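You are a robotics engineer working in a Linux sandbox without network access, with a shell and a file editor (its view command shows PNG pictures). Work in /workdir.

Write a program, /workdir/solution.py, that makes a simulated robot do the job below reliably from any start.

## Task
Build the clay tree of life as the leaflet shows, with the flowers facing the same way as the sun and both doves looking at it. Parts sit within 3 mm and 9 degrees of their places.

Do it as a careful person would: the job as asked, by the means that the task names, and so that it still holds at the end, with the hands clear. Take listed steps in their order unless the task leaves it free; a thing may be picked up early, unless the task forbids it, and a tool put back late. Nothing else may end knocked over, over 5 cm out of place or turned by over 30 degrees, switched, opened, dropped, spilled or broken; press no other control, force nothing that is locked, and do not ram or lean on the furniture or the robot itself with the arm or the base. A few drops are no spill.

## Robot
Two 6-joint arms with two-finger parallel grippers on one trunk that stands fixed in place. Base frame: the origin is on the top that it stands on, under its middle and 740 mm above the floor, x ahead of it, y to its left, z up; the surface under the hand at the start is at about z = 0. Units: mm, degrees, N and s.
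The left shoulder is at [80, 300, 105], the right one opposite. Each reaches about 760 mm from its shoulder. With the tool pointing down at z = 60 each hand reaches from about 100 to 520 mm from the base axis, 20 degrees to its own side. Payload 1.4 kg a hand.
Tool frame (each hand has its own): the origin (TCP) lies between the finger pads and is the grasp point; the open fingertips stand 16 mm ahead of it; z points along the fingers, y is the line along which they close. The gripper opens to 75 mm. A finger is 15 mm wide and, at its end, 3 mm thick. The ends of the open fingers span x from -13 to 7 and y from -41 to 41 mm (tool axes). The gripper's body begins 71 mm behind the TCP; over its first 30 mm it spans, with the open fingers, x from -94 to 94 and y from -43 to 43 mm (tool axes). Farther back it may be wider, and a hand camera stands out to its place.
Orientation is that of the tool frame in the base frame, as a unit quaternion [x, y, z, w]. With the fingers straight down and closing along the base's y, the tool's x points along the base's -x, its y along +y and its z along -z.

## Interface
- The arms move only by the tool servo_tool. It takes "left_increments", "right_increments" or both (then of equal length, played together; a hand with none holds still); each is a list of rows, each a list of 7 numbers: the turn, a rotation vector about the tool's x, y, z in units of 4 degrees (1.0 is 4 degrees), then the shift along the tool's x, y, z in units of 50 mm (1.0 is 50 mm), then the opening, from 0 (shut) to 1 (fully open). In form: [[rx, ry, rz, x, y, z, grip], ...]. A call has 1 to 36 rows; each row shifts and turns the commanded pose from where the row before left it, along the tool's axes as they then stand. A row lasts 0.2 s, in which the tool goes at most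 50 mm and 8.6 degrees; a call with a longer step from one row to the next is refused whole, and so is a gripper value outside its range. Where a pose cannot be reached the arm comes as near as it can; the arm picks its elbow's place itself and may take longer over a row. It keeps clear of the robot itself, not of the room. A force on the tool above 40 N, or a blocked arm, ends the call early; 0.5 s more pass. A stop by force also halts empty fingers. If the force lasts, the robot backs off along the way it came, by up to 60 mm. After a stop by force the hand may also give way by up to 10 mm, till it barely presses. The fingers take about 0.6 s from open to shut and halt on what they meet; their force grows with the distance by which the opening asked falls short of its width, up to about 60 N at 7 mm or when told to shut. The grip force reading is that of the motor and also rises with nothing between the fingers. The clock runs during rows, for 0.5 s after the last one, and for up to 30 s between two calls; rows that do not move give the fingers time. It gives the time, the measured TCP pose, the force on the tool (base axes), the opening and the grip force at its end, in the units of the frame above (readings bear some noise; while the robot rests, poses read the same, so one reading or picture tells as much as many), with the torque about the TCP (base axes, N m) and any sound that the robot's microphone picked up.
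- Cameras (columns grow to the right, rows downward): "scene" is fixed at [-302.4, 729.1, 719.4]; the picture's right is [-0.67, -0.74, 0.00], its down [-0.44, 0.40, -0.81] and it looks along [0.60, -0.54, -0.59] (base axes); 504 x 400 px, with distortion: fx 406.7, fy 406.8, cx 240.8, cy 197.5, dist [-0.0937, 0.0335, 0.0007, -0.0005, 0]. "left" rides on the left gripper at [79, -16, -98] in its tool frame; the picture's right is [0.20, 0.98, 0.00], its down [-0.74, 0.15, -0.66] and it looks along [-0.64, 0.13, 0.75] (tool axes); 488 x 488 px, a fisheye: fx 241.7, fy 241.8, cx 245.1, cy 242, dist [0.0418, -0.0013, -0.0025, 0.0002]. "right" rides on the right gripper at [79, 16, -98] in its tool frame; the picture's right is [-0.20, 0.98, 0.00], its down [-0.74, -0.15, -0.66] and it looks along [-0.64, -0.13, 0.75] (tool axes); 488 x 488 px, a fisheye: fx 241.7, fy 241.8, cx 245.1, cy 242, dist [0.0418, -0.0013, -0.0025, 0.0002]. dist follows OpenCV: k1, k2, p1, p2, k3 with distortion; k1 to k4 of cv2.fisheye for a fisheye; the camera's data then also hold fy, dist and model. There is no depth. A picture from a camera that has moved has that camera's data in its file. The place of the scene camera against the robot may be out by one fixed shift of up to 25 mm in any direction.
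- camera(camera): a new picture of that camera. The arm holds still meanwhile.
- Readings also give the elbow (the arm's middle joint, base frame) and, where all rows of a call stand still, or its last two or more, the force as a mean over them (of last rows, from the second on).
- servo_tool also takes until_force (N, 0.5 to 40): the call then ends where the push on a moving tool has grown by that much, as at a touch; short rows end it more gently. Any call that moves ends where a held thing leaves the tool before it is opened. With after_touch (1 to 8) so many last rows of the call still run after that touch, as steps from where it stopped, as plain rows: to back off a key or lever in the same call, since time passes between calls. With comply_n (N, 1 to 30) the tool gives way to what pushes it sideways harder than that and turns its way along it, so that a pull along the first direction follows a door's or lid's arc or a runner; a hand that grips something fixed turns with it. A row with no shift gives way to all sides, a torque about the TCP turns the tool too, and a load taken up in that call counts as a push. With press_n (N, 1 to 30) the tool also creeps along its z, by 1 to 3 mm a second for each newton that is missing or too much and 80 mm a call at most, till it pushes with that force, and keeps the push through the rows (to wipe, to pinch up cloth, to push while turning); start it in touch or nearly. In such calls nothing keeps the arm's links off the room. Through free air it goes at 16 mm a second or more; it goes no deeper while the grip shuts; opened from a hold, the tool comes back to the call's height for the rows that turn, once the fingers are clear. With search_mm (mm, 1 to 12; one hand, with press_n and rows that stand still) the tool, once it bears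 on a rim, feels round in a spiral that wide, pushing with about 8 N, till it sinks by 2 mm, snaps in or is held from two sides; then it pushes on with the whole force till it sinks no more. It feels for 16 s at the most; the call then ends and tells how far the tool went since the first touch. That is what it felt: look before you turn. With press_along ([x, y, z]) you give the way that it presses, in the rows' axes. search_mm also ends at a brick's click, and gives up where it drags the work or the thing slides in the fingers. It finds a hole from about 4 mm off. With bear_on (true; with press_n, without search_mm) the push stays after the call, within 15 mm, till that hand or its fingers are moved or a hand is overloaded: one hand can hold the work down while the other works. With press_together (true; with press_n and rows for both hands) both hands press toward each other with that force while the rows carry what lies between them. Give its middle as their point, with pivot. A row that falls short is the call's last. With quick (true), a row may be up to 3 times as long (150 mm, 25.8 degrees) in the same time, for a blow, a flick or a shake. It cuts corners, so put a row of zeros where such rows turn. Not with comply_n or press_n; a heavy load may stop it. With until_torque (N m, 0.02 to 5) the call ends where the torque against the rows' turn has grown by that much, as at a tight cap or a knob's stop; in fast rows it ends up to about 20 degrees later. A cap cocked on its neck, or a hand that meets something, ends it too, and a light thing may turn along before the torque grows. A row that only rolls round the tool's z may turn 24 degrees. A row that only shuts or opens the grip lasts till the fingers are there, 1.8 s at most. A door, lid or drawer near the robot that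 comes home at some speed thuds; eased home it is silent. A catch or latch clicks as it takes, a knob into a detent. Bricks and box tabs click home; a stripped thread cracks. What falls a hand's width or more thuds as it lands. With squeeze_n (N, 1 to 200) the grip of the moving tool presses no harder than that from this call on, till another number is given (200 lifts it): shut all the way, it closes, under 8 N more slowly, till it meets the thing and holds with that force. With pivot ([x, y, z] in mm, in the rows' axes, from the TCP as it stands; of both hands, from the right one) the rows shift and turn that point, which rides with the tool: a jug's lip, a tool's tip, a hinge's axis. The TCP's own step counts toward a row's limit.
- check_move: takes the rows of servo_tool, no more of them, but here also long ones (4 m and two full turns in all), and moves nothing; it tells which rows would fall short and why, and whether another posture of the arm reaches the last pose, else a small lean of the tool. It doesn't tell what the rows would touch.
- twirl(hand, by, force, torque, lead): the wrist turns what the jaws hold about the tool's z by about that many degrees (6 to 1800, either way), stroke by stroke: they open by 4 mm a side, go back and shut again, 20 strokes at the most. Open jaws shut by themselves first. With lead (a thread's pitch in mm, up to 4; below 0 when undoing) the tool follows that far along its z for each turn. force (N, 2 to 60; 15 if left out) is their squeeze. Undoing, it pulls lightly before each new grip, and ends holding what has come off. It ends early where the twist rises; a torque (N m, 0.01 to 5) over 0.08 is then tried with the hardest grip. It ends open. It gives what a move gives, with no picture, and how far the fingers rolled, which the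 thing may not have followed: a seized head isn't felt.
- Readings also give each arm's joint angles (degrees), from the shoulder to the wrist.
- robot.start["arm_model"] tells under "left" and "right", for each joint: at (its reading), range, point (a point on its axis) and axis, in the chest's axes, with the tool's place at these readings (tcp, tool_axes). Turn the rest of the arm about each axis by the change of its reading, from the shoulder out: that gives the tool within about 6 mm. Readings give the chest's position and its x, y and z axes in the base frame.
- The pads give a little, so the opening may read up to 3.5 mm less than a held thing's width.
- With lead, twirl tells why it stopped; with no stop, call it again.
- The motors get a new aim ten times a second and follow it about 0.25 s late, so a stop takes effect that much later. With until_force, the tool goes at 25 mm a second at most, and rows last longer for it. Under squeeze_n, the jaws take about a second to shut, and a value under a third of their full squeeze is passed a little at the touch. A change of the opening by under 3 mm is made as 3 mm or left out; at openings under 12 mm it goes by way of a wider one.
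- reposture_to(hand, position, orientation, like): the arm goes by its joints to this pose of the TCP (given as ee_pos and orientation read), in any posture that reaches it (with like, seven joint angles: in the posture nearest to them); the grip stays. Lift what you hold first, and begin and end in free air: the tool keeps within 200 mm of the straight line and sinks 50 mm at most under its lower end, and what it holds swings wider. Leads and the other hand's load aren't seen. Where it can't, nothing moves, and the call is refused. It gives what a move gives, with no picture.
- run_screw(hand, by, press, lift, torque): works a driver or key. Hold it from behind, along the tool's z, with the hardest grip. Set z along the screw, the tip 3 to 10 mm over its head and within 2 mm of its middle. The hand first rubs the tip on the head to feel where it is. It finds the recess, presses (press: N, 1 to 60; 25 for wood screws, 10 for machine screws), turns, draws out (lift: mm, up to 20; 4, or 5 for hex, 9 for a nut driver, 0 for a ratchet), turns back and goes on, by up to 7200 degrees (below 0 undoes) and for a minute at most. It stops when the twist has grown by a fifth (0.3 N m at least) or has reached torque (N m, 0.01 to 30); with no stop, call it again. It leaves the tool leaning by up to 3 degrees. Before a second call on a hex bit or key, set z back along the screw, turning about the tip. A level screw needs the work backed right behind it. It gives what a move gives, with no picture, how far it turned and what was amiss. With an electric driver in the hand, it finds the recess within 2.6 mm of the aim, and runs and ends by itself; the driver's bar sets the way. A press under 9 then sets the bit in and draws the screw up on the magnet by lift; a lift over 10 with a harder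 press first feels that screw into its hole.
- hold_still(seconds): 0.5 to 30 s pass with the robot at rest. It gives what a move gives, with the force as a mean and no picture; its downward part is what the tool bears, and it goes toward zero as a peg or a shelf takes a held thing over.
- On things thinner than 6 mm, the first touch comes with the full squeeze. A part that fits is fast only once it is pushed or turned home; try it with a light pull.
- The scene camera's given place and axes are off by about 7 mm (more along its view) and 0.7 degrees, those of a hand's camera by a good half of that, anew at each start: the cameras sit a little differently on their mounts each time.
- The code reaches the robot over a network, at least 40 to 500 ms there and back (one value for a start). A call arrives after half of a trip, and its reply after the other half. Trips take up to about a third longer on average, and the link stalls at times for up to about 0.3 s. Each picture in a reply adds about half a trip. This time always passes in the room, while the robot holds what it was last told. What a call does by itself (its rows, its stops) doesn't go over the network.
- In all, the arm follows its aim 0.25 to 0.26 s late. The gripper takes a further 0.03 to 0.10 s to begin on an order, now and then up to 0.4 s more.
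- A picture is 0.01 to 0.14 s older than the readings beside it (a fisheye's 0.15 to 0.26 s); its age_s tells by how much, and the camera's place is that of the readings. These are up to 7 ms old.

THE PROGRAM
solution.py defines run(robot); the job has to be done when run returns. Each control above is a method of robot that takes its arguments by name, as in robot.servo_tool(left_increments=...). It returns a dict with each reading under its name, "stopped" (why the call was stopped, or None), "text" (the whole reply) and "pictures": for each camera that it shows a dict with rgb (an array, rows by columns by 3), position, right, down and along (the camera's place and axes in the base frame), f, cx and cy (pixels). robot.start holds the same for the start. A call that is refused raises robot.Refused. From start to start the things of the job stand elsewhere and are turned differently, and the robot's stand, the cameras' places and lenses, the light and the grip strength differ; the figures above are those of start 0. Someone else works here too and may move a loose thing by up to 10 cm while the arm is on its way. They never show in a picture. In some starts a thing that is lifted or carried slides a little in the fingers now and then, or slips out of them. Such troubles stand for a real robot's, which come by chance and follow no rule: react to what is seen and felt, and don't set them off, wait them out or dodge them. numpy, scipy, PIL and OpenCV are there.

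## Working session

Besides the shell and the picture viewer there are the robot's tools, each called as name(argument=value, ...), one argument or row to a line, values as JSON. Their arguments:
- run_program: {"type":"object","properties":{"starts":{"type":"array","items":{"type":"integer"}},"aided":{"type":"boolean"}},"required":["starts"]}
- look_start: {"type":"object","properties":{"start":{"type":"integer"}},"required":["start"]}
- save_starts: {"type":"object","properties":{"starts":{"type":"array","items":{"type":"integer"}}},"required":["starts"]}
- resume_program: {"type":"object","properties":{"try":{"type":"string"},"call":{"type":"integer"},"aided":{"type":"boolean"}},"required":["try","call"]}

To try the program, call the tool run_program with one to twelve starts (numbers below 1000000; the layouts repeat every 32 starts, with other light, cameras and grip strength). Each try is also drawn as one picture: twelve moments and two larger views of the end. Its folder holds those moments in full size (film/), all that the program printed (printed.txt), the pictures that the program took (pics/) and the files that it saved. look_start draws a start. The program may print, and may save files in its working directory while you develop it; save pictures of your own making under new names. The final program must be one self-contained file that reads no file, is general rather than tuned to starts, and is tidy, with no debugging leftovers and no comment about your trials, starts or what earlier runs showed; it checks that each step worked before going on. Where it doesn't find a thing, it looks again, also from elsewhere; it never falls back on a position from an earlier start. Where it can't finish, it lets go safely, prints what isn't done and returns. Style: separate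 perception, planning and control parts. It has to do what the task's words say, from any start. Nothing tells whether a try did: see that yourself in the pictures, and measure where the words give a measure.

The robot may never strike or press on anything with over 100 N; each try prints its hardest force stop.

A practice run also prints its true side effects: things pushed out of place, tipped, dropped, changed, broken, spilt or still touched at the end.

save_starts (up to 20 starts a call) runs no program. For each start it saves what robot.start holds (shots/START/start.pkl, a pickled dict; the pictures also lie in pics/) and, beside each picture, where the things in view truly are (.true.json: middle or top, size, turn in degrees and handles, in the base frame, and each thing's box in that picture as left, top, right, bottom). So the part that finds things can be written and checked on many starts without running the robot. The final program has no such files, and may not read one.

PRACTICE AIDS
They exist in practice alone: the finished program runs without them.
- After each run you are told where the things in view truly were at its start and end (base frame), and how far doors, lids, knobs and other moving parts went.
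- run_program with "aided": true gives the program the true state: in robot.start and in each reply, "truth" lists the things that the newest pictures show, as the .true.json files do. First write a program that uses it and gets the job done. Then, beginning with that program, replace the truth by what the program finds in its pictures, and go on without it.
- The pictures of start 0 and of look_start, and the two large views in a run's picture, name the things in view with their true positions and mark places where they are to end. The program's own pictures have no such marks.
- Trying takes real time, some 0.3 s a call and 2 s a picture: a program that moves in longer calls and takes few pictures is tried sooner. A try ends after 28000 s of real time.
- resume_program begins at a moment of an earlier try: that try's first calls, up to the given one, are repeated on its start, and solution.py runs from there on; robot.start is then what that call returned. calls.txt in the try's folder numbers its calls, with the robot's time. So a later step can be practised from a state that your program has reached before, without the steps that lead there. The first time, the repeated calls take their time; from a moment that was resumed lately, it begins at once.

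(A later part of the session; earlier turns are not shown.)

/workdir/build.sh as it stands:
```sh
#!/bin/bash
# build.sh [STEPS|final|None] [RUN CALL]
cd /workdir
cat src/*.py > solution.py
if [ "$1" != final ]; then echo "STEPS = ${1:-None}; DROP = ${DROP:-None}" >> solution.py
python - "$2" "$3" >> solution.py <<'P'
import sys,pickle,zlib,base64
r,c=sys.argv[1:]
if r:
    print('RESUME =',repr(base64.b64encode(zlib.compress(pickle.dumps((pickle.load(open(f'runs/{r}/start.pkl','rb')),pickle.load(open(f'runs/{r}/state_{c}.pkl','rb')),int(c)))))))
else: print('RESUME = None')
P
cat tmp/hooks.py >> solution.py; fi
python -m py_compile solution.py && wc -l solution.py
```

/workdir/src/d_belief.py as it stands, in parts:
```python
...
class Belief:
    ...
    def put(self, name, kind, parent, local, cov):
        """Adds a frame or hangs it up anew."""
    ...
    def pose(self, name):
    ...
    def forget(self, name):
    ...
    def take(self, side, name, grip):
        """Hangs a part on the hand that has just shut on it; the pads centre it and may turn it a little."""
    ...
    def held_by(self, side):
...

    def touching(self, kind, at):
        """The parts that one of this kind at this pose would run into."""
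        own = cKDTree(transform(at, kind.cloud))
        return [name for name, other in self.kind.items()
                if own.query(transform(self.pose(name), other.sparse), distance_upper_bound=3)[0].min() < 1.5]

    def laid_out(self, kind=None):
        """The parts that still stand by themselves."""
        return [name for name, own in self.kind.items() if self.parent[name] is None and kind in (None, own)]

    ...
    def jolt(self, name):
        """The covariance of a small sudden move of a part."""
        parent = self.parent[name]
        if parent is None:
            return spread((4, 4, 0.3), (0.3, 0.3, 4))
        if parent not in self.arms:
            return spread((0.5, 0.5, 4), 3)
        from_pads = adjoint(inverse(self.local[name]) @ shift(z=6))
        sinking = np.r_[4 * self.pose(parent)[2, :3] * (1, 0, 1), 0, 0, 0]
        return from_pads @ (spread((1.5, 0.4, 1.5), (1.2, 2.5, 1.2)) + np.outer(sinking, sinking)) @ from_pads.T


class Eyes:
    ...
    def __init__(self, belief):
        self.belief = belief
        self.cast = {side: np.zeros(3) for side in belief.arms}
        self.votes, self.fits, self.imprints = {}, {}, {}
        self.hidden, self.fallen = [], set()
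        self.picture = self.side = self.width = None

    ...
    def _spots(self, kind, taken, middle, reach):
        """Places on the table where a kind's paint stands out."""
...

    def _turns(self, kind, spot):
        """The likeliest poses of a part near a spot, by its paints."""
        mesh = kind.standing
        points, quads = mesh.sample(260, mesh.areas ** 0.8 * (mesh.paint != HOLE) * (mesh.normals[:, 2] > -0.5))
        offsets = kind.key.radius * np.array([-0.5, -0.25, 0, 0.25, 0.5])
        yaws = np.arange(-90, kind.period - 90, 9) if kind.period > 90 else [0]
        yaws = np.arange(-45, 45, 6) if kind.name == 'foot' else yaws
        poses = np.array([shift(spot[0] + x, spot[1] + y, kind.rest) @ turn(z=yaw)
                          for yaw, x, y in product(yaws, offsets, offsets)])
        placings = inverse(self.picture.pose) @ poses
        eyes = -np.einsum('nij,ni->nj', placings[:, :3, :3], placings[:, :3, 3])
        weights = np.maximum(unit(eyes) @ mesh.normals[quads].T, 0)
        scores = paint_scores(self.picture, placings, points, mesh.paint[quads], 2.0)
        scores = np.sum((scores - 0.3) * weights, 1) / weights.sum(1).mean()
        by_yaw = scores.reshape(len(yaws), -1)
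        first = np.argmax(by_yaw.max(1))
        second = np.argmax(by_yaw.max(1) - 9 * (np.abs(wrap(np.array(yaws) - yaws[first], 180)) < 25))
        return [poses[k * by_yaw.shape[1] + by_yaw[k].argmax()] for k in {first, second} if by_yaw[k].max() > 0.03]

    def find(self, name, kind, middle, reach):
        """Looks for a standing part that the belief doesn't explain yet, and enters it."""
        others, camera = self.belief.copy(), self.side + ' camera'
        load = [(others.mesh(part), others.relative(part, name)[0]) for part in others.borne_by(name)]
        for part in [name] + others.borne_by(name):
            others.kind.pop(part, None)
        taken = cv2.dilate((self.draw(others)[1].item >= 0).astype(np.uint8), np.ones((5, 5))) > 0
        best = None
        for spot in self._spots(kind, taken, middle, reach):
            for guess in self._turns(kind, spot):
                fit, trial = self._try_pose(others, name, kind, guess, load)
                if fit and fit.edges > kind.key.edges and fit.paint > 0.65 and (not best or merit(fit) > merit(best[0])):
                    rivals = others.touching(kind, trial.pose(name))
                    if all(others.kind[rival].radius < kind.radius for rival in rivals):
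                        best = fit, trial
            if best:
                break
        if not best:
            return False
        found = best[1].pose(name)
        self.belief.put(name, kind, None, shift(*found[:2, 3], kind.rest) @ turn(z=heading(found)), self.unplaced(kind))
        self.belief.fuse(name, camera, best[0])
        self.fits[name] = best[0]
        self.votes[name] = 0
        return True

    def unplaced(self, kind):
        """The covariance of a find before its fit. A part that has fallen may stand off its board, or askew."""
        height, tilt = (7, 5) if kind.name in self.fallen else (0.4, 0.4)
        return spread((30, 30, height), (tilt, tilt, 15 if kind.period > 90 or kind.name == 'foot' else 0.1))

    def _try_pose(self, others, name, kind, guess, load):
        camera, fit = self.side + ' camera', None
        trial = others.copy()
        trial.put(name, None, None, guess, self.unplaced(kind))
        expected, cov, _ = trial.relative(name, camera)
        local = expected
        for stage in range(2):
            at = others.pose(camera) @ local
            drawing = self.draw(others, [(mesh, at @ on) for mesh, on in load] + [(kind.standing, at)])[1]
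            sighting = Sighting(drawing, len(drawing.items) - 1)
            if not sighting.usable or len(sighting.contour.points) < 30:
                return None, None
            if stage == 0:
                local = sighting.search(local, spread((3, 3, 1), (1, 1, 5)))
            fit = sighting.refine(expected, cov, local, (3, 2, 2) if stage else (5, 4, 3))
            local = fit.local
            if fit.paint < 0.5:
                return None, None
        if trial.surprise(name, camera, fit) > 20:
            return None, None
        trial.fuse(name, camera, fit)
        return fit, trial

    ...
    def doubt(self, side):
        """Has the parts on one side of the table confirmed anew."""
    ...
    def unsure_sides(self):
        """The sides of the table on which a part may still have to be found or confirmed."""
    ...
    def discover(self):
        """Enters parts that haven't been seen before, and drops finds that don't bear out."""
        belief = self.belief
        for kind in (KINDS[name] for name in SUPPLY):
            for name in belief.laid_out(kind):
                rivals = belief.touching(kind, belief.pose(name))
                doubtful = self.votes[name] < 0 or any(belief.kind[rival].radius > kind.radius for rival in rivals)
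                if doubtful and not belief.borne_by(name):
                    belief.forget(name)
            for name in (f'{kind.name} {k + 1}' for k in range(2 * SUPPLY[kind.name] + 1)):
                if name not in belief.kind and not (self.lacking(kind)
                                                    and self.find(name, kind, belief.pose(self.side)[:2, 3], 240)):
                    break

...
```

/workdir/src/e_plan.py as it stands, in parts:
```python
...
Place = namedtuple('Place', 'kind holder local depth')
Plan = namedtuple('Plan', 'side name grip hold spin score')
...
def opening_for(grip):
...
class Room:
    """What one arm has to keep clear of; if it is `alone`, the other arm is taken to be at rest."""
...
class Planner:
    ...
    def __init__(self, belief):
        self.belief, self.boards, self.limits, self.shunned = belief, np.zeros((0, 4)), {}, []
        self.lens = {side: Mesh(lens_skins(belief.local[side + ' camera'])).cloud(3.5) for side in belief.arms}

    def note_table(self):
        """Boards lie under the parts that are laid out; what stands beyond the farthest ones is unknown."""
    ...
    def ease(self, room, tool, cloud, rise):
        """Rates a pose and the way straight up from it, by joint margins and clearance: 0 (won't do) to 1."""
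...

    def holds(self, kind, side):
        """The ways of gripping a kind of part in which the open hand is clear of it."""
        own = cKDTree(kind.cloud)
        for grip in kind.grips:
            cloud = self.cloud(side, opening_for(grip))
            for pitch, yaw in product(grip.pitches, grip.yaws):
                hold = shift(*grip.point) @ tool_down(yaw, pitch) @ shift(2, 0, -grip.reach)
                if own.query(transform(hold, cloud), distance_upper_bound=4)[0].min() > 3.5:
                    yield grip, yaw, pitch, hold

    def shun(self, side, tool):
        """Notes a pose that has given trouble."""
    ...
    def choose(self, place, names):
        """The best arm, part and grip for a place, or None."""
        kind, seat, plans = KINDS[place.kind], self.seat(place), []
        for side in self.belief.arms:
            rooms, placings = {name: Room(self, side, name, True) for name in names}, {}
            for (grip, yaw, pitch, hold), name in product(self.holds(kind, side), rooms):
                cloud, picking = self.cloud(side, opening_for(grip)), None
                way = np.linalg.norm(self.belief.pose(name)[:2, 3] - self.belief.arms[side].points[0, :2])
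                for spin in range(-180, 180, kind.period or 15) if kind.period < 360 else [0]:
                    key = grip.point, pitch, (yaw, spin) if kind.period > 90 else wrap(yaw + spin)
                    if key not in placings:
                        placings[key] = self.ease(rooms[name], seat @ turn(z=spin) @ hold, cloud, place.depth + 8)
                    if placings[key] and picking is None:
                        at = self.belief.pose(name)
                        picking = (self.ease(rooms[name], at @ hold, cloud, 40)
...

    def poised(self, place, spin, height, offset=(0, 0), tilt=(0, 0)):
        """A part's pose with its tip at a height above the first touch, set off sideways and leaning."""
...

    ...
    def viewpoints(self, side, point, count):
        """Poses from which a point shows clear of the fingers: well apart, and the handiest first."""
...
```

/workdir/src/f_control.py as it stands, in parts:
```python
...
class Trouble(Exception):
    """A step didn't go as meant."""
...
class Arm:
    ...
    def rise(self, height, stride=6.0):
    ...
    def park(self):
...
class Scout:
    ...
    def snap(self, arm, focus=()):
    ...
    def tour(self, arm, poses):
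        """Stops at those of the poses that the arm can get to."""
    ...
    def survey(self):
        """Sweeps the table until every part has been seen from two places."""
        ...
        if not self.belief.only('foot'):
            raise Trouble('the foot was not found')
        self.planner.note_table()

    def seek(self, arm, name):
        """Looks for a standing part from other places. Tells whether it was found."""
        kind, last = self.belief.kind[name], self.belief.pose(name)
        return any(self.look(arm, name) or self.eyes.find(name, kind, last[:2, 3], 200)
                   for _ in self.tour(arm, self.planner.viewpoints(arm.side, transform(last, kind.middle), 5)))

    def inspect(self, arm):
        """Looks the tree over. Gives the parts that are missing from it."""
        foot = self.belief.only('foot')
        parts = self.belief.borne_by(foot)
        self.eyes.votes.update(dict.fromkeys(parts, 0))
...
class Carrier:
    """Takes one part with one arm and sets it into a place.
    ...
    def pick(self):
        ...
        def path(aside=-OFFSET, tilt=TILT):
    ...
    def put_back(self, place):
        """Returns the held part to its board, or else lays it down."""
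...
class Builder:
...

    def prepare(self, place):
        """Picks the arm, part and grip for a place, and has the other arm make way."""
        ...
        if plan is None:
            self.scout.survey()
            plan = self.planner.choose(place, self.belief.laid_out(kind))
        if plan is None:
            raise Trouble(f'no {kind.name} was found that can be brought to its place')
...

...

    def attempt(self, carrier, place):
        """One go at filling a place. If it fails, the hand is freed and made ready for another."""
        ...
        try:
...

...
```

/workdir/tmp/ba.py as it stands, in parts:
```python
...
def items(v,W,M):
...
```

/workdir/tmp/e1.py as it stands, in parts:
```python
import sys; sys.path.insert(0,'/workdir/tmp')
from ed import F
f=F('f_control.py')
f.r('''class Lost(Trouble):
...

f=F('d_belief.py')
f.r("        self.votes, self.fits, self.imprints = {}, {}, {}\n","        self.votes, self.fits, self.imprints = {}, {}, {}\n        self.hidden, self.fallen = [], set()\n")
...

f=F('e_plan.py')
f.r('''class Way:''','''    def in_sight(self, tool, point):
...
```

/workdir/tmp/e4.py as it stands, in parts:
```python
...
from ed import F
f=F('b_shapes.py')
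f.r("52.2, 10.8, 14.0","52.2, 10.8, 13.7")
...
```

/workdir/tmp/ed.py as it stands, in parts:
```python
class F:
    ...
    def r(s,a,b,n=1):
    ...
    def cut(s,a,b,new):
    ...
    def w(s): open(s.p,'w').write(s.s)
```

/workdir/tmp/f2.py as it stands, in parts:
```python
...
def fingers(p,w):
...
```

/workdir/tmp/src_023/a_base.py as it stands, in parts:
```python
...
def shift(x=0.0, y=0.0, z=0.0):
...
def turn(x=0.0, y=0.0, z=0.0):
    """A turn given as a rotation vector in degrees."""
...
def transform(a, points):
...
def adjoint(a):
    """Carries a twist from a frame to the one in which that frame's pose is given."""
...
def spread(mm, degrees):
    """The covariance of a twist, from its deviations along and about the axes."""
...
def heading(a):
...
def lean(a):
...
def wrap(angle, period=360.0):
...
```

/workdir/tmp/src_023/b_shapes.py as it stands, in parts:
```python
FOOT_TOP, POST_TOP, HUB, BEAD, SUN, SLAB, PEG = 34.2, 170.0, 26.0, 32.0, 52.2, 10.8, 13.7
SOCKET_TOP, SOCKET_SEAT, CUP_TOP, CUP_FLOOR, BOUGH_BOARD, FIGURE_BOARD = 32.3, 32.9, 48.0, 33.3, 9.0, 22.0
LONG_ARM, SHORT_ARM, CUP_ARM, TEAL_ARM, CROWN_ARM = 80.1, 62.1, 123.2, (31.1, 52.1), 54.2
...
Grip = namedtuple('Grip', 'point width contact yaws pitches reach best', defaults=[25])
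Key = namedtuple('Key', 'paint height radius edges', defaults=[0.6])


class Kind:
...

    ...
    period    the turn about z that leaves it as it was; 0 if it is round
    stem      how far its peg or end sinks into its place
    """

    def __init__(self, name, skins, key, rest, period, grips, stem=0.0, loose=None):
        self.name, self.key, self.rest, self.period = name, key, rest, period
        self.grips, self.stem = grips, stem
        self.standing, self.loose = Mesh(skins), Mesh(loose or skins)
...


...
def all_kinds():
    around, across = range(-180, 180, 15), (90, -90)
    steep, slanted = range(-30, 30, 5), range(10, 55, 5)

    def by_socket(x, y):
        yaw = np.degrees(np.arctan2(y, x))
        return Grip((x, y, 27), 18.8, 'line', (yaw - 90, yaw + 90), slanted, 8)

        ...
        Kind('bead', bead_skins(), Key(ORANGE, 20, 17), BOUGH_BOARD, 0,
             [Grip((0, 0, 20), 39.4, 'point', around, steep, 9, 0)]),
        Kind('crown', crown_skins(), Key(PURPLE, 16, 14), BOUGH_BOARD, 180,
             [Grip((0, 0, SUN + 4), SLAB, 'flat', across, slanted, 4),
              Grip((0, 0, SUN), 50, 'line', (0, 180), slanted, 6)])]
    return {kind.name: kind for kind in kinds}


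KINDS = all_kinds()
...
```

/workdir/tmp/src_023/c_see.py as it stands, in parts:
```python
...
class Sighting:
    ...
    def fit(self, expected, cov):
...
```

```bash
cd /workdir && cp -r src tmp/src_026 && cat > tmp/e2.py <<'EOF'
import sys; sys.path.insert(0,'/workdir/tmp')
from ed import F
f=F('b_shapes.py')
f.r('''Key = namedtuple('Key', 'paint height radius edges', defaults=[0.6])
''','''Key = namedtuple('Key', 'paint height radius edges', defaults=[0.6])
Fall = namedtuple('Fall', 'angle grips')
''')
f.r('''    stem      how far its peg or end sinks into its place
''','''    stem      how far its peg or end sinks into its place
    fall      the turn about y by which it topples, and the grips by which it is stood up again
''')
f.r("stem=0.0, loose=None):","stem=0.0, loose=None, fall=None):")
f.r("self.grips, self.stem = grips, stem","self.grips, self.stem, self.fall = grips, stem, fall")
f.r("steep, slanted = range(-30, 30, 5), range(10, 55, 5)","steep, slanted, level = range(-30, 30, 5), range(10, 55, 5), range(-125, 130, 5)")
f.r('''    def by_socket(x, y):''','''    def by_socket(x, y, pitches=slanted):''')
f.r("(yaw - 90, yaw + 90), slanted, 8)","(yaw - 90, yaw + 90), pitches, 8)")
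f.r('''around, steep, 9, 0)]),''','''around, steep, 9, 0)],
             fall=Fall(90, [Grip((0, 0, BEAD / 2), 39.4, 'point', (0, 180), level, 9)])),''')
f.r('''(0, 180), slanted, 6)])]''','''(0, 180), slanted, 6)],
             fall=Fall(103, [by_socket(0, k * CROWN_ARM, level) for k in (1, -1)]))]''')
f.w()

f=F('d_belief.py')
f.cut('''    def touching(self, kind, at):''','''    def laid_out''','''    def rivals(self, kind, at):
        """The parts that claim much of the same space as one of this kind at this pose, or the other way round."""
        def share(points, other):
            return np.mean(cKDTree(other).query(points, distance_upper_bound=3)[0] < 3)

        own = transform(at, kind.cloud)
        clouds = {name: transform(self.pose(name), other.cloud) for name, other in self.kind.items()}
        return [name for name, cloud in clouds.items() if share(*sorted((own, cloud), key=len)) > 0.1]

''')
f.r("others.touching(kind,","others.rivals(kind,").r("belief.touching(kind,","belief.rivals(kind,")
f.r("self.hidden, self.fallen = [], set()","self.hidden, self.upset = [], False")
f.r('''    def _turns(self, kind, spot):
        """The likeliest poses of a part near a spot, by its paints."""''','''    def _turns(self, kind, spot, tilt):
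        """The likeliest poses of a part near a spot, by its paints."""''')
f.r('''        yaws = np.arange(-90, kind.period - 90, 9) if kind.period > 90 else [0]
        yaws = np.arange(-45, 45, 6) if kind.name == 'foot' else yaws
        poses = np.array([shift(spot[0] + x, spot[1] + y, kind.rest) @ turn(z=yaw)
                          for yaw, x, y in product(yaws, offsets, offsets)])
''','''        period = 360 if tilt else kind.period
        yaws = np.arange(-90, period - 90, 9) if period > 90 else [0]
        yaws = np.arange(-45, 45, 6) if kind.name == 'foot' else yaws
        stance = shift(z=kind.rest + kind.key.height) @ turn(y=tilt) @ shift(z=-kind.key.height)
        poses = np.array([shift(spot[0] + x, spot[1] + y) @ turn(z=yaw) @ stance
                          for yaw, x, y in product(yaws, offsets, offsets)])
''')
f.r('''        """Looks for a standing part that the belief doesn't explain yet, and enters it."""''','''        """Looks for a part on the table that the belief doesn't explain yet, and enters it."""''')
f.r('''        best = None
        for spot in self._spots(kind, taken, middle, reach):
            for guess in self._turns(kind, spot):
''','''        best, tilts = None, [0, kind.fall.angle] if self.upset and kind.fall else [0]
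        for spot in self._spots(kind, taken, middle, reach):
            for guess in (guess for tilt in tilts for guess in self._turns(kind, spot, tilt)):
''')
f.r('''        self.belief.put(name, kind, None, shift(*found[:2, 3], kind.rest) @ turn(z=heading(found)), self.unplaced(kind))
''','''        if not self.astray(kind):
            found = shift(*found[:2, 3], kind.rest) @ turn(z=heading(found))
        self.belief.put(name, kind, None, found, self.unplaced(kind, found))
''')
f.cut('''    def unplaced(self, kind):''','''    def _try_pose''','''    def astray(self, kind):
        """Once something has fallen, the parts that stand free may be off their board, or askew."""
        return self.upset and kind.rest == BOUGH_BOARD

    def unplaced(self, kind, at):
        """The covariance of a find before its fit."""
        height, tilt = (7, 8) if self.astray(kind) else (0.4, 0.4)
        level = adjoint(pose(axes=at[:3, :3].T))
        return (level @ spread((30, 30, height), 0) @ level.T
                + spread(0, (tilt, tilt, 15 if kind.period > 90 or kind.name == 'foot' else 0.1)))

''')
f.r("guess, self.unplaced(kind))","guess, self.unplaced(kind, guess))")
f.r('''            return spread((4, 4, 0.3), (0.3, 0.3, 4))
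''','''            level = adjoint(pose(axes=self.local[name][:3, :3].T))
            return level @ spread((4, 4, 0.3), (0.3, 0.3, 4)) @ level.T
''')
f.w()

f=F('e_plan.py')
f.r("self.belief, self.boards, self.limits, self.shunned = belief, np.zeros((0, 4)), {}, []","self.belief, self.boards, self.limits, self.shunned = belief, np.zeros((0, 4)), {}, []")
f.r('''    def holds(self, kind, side):
        """The ways of gripping a kind of part in which the open hand is clear of it."""
        own = cKDTree(kind.cloud)
        for grip in kind.grips:''','''    def holds(self, kind, grips, side):
        """The ways of gripping a kind of part in which the open hand is clear of it."""
        own = cKDTree(kind.cloud)
        for grip in grips:''')
f.r("self.holds(kind, side), rooms)","self.holds(kind, kind.grips, side), rooms)")
f.r('''    def poised(self,''','''    def _free_places(self, room, kind, lying):
        """Places on a part's board, each with its cost. One that leans a little rights itself when let go.

        A toppled part can also be laid down again with its bottom away from the robot, which makes it easy to take.
        """
        turns = [(yaw, tilt, abs(tilt) / 20 + abs(wrap(yaw, kind.period or 1)) / 60)
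                 for yaw, tilt in product(range(-180, 180, 30), (0, 20, -20) if lying else (0,))]
        for (x, y, _, top), (yaw, tilt, cost) in product(self.boards, turns + [(180, lying, 4)] * bool(lying)):
            at = shift(x, y) @ turn(z=yaw) @ turn(y=tilt)
            at[2, 3] = top - transform(at, kind.cloud)[:, 2].min()
            if top == kind.rest and room.parts.query(transform(at, kind.sparse), distance_upper_bound=20)[0].min() > 15:
                yield Place(kind.name, None, at, 0.0), cost

    def restore(self, name):
        """The best plan and place for standing a part up, or turning it handily, on its board; or None."""
        kind, at, options = self.belief.kind[name], self.belief.pose(name), []
        lying, grips = kind.fall if kind.fall and lean(at) > 45 else (0, kind.grips)
        for side in self.belief.arms:
            room = Room(self, side, name, True)
            places = list(self._free_places(room, kind, lying))
            for grip, _, _, hold in self.holds(kind, grips, side):
                cloud = self.cloud(side, opening_for(grip))
                picking = self.ease(room, at @ hold, cloud, 40)
                for place, cost in places if picking else ():
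                    placing = self.ease(room, place.local @ hold, cloud, 20)
                    if placing:
                        options.append((Plan(side, name, grip, hold, 0, np.log(picking * placing) - cost), place))
        return max(options, key=lambda option: option[0].score, default=None)

    def poised(self,''')
f.w()

f=F('f_control.py')
f.r('''            raise Trouble('the foot was not found')
        self.planner.note_table()
''','''            raise Trouble('the foot was not found')

    def search(self, arm, point):
        """Looks round a point where a part has fallen, and then over the whole table if need be."""
        self.eyes.upset = True
        self.eyes.doubt('left' if point[1] > 0 else 'right')
        for _ in self.tour(arm, self.planner.viewpoints(arm.side, np.array([*point, 20]), 6)):
            self.snap(arm)
            self.eyes.discover()
            if not self.eyes.unsure_sides():
                break
        self.survey()
''')
f.cut('''    def prepare(self, place):''','''    def attempt(''','''    def assign(self, plan):
        """Has the other arm make way for the one that is to carry out a plan."""
        self.busy = self.arms[plan.side]
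        for arm in self.arms.values():
            if arm is not self.busy:
                arm.park()
        return Carrier(self.busy, self.scout, plan)

    def fill(self, place):
        """Fetches a part and sets it into its place, by another grip if one fails."""
        kind = KINDS[place.kind]
        for _ in range(8):
            plan = self.planner.choose(place, self.belief.laid_out(kind))
            try:
                if plan is None:
                    self.restock(kind)
                elif self.attempt(self.assign(plan), place):
                    return
            except Slipped:
                self.follow_fall()
        raise Trouble(f'all tries with the {place.kind} failed')

    def follow_fall(self):
        """Looks for the part that has left the fingers."""
        name = self.belief.held_by(self.busy.side)
        below = self.belief.pose(name)[:2, 3]
        self.belief.forget(name)
        self.busy.rise(40)
        self.scout.search(self.busy, below)

    def restock(self, kind):
        """Looks for a missing part, or stands one that can't be brought to its place back on its board."""
        names = self.belief.laid_out(kind)
        if not names:
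            self.scout.survey()
            if not self.belief.laid_out(kind):
                raise Trouble(f'no {kind.name} was found')
            return
        option = None if kind.stem else next(filter(None, map(self.planner.restore, names)), None)
        if option is None:
            raise Trouble(f'no {kind.name} can be brought to its place')
        plan, place = option
        carrier, origin = self.assign(plan), self.belief.pose(plan.name)
        try:
            carrier.pick()
            carrier.put_back(place)
        except Trouble:
            self.planner.shun(plan.side, origin @ plan.hold)
        spot = self.belief.pose(plan.name)[:2, 3]
        self.belief.forget(plan.name)
        self.scout.search(self.busy, spot)

''')
f.r('''            self.scout.survey()
            while todo:''','''            self.scout.survey()
            self.planner.note_table()
            while todo:''')
f.w()
EOF
python tmp/e2.py && ./build.sh None && sed -n 1,200p runs/029_start1/log.txt | grep -n "FILL\|dropped" ; grep "FILL\|dropped" runs/029_start*/log.txt; ls tmp/*.py | tr '\n' ' '
```

```text
2329 solution.py
62:23 FILL green bough [ 0.   0.  34.2] time 99.4
81:40 NOTE dropped at [312.0, 129.4, 219.5] True
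187:110 FILL bead [ 0.   0.  60.2] time 288.3
runs/029_start0/log.txt:19 FILL green bough [ 0.   0.  34.2] time 87.9
runs/029_start0/log.txt:35 NOTE dropped at [417.3, 287.7, 225.0] True
runs/029_start0/log.txt:105 FILL bead [ 0.   0.  60.2] time 281.7
runs/029_start0/log.txt:118 NOTE dropped at [294.4, 306.5, 217.2] True
runs/029_start0/log.txt:182 FILL teal bough [ 0.   0.  92.2] time 474.8
runs/029_start0/log.txt:197 NOTE dropped at [262.4, 331.3, 227.8] True
runs/029_start0/log.txt:254 FILL bead [  0.    0.  118.2] time 642.0
runs/029_start0/log.txt:268 NOTE dropped at [246.0, 504.2, 181.0] True
runs/029_start0/log.txt:321 FILL crown [  0.    0.  150.2] time 817.7
runs/029_start0/log.txt:337 NOTE dropped at [179.8, 434.8, 244.0] True
runs/029_start1/log.txt:23 FILL green bough [ 0.   0.  34.2] time 99.4
runs/029_start1/log.txt:40 NOTE dropped at [312.0, 129.4, 219.5] True
runs/029_start1/log.txt:110 FILL bead [ 0.   0.  60.2] time 288.3
runs/029_start1/log.txt:125 NOTE dropped at [296.0, 300.4, 220.7] True
runs/029_start1/log.txt:189 FILL teal bough [ 0.   0.  92.2] time 472.2
runs/029_start1/log.txt:202 NOTE dropped at [245.1, 363.6, 118.9] False
runs/029_start1/log.txt:260 FILL bead [  0.    0.  118.2] time 635.1
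runs/029_start1/log.txt:275 NOTE dropped at [258.3, 157.4, 215.3] True
tmp/a.py tmp/all.py tmp/b1.py tmp/b2.py tmp/b3.py tmp/ba.py tmp/cam.py tmp/crop.py tmp/dev.py tmp/e1.py tmp/e2.py tmp/e3.py tmp/e4.py tmp/ed.py tmp/f1.py tmp/f2.py tmp/h1.py tmp/hooks.py tmp/k.py tmp/k2.py tmp/kf2.py tmp/kfit.py tmp/lib1.py tmp/m.py tmp/mont.py tmp/old_a_base.py tmp/old_c_see.py tmp/p1.py tmp/rect.py tmp/s.py tmp/s2.py tmp/shapes.py tmp/sol_peg.py tmp/sol_push.py tmp/sol_step.py tmp/t1.py tmp/t10.py tmp/t11.py tmp/t12.py tmp/t13.py tmp/t14.py tmp/t15.py tmp/t16.py tmp/t17.py tmp/t2.py tmp/t20.py tmp/t21.py tmp/t22.py tmp/t3.py tmp/t4.py tmp/t5.py tmp/t6.py tmp/t7.py tmp/t8.py tmp/t9.py tmp/view.py tmp/z.py tmp/z1.py tmp/z2.py tmp/z3.py tmp/z4.py 
```

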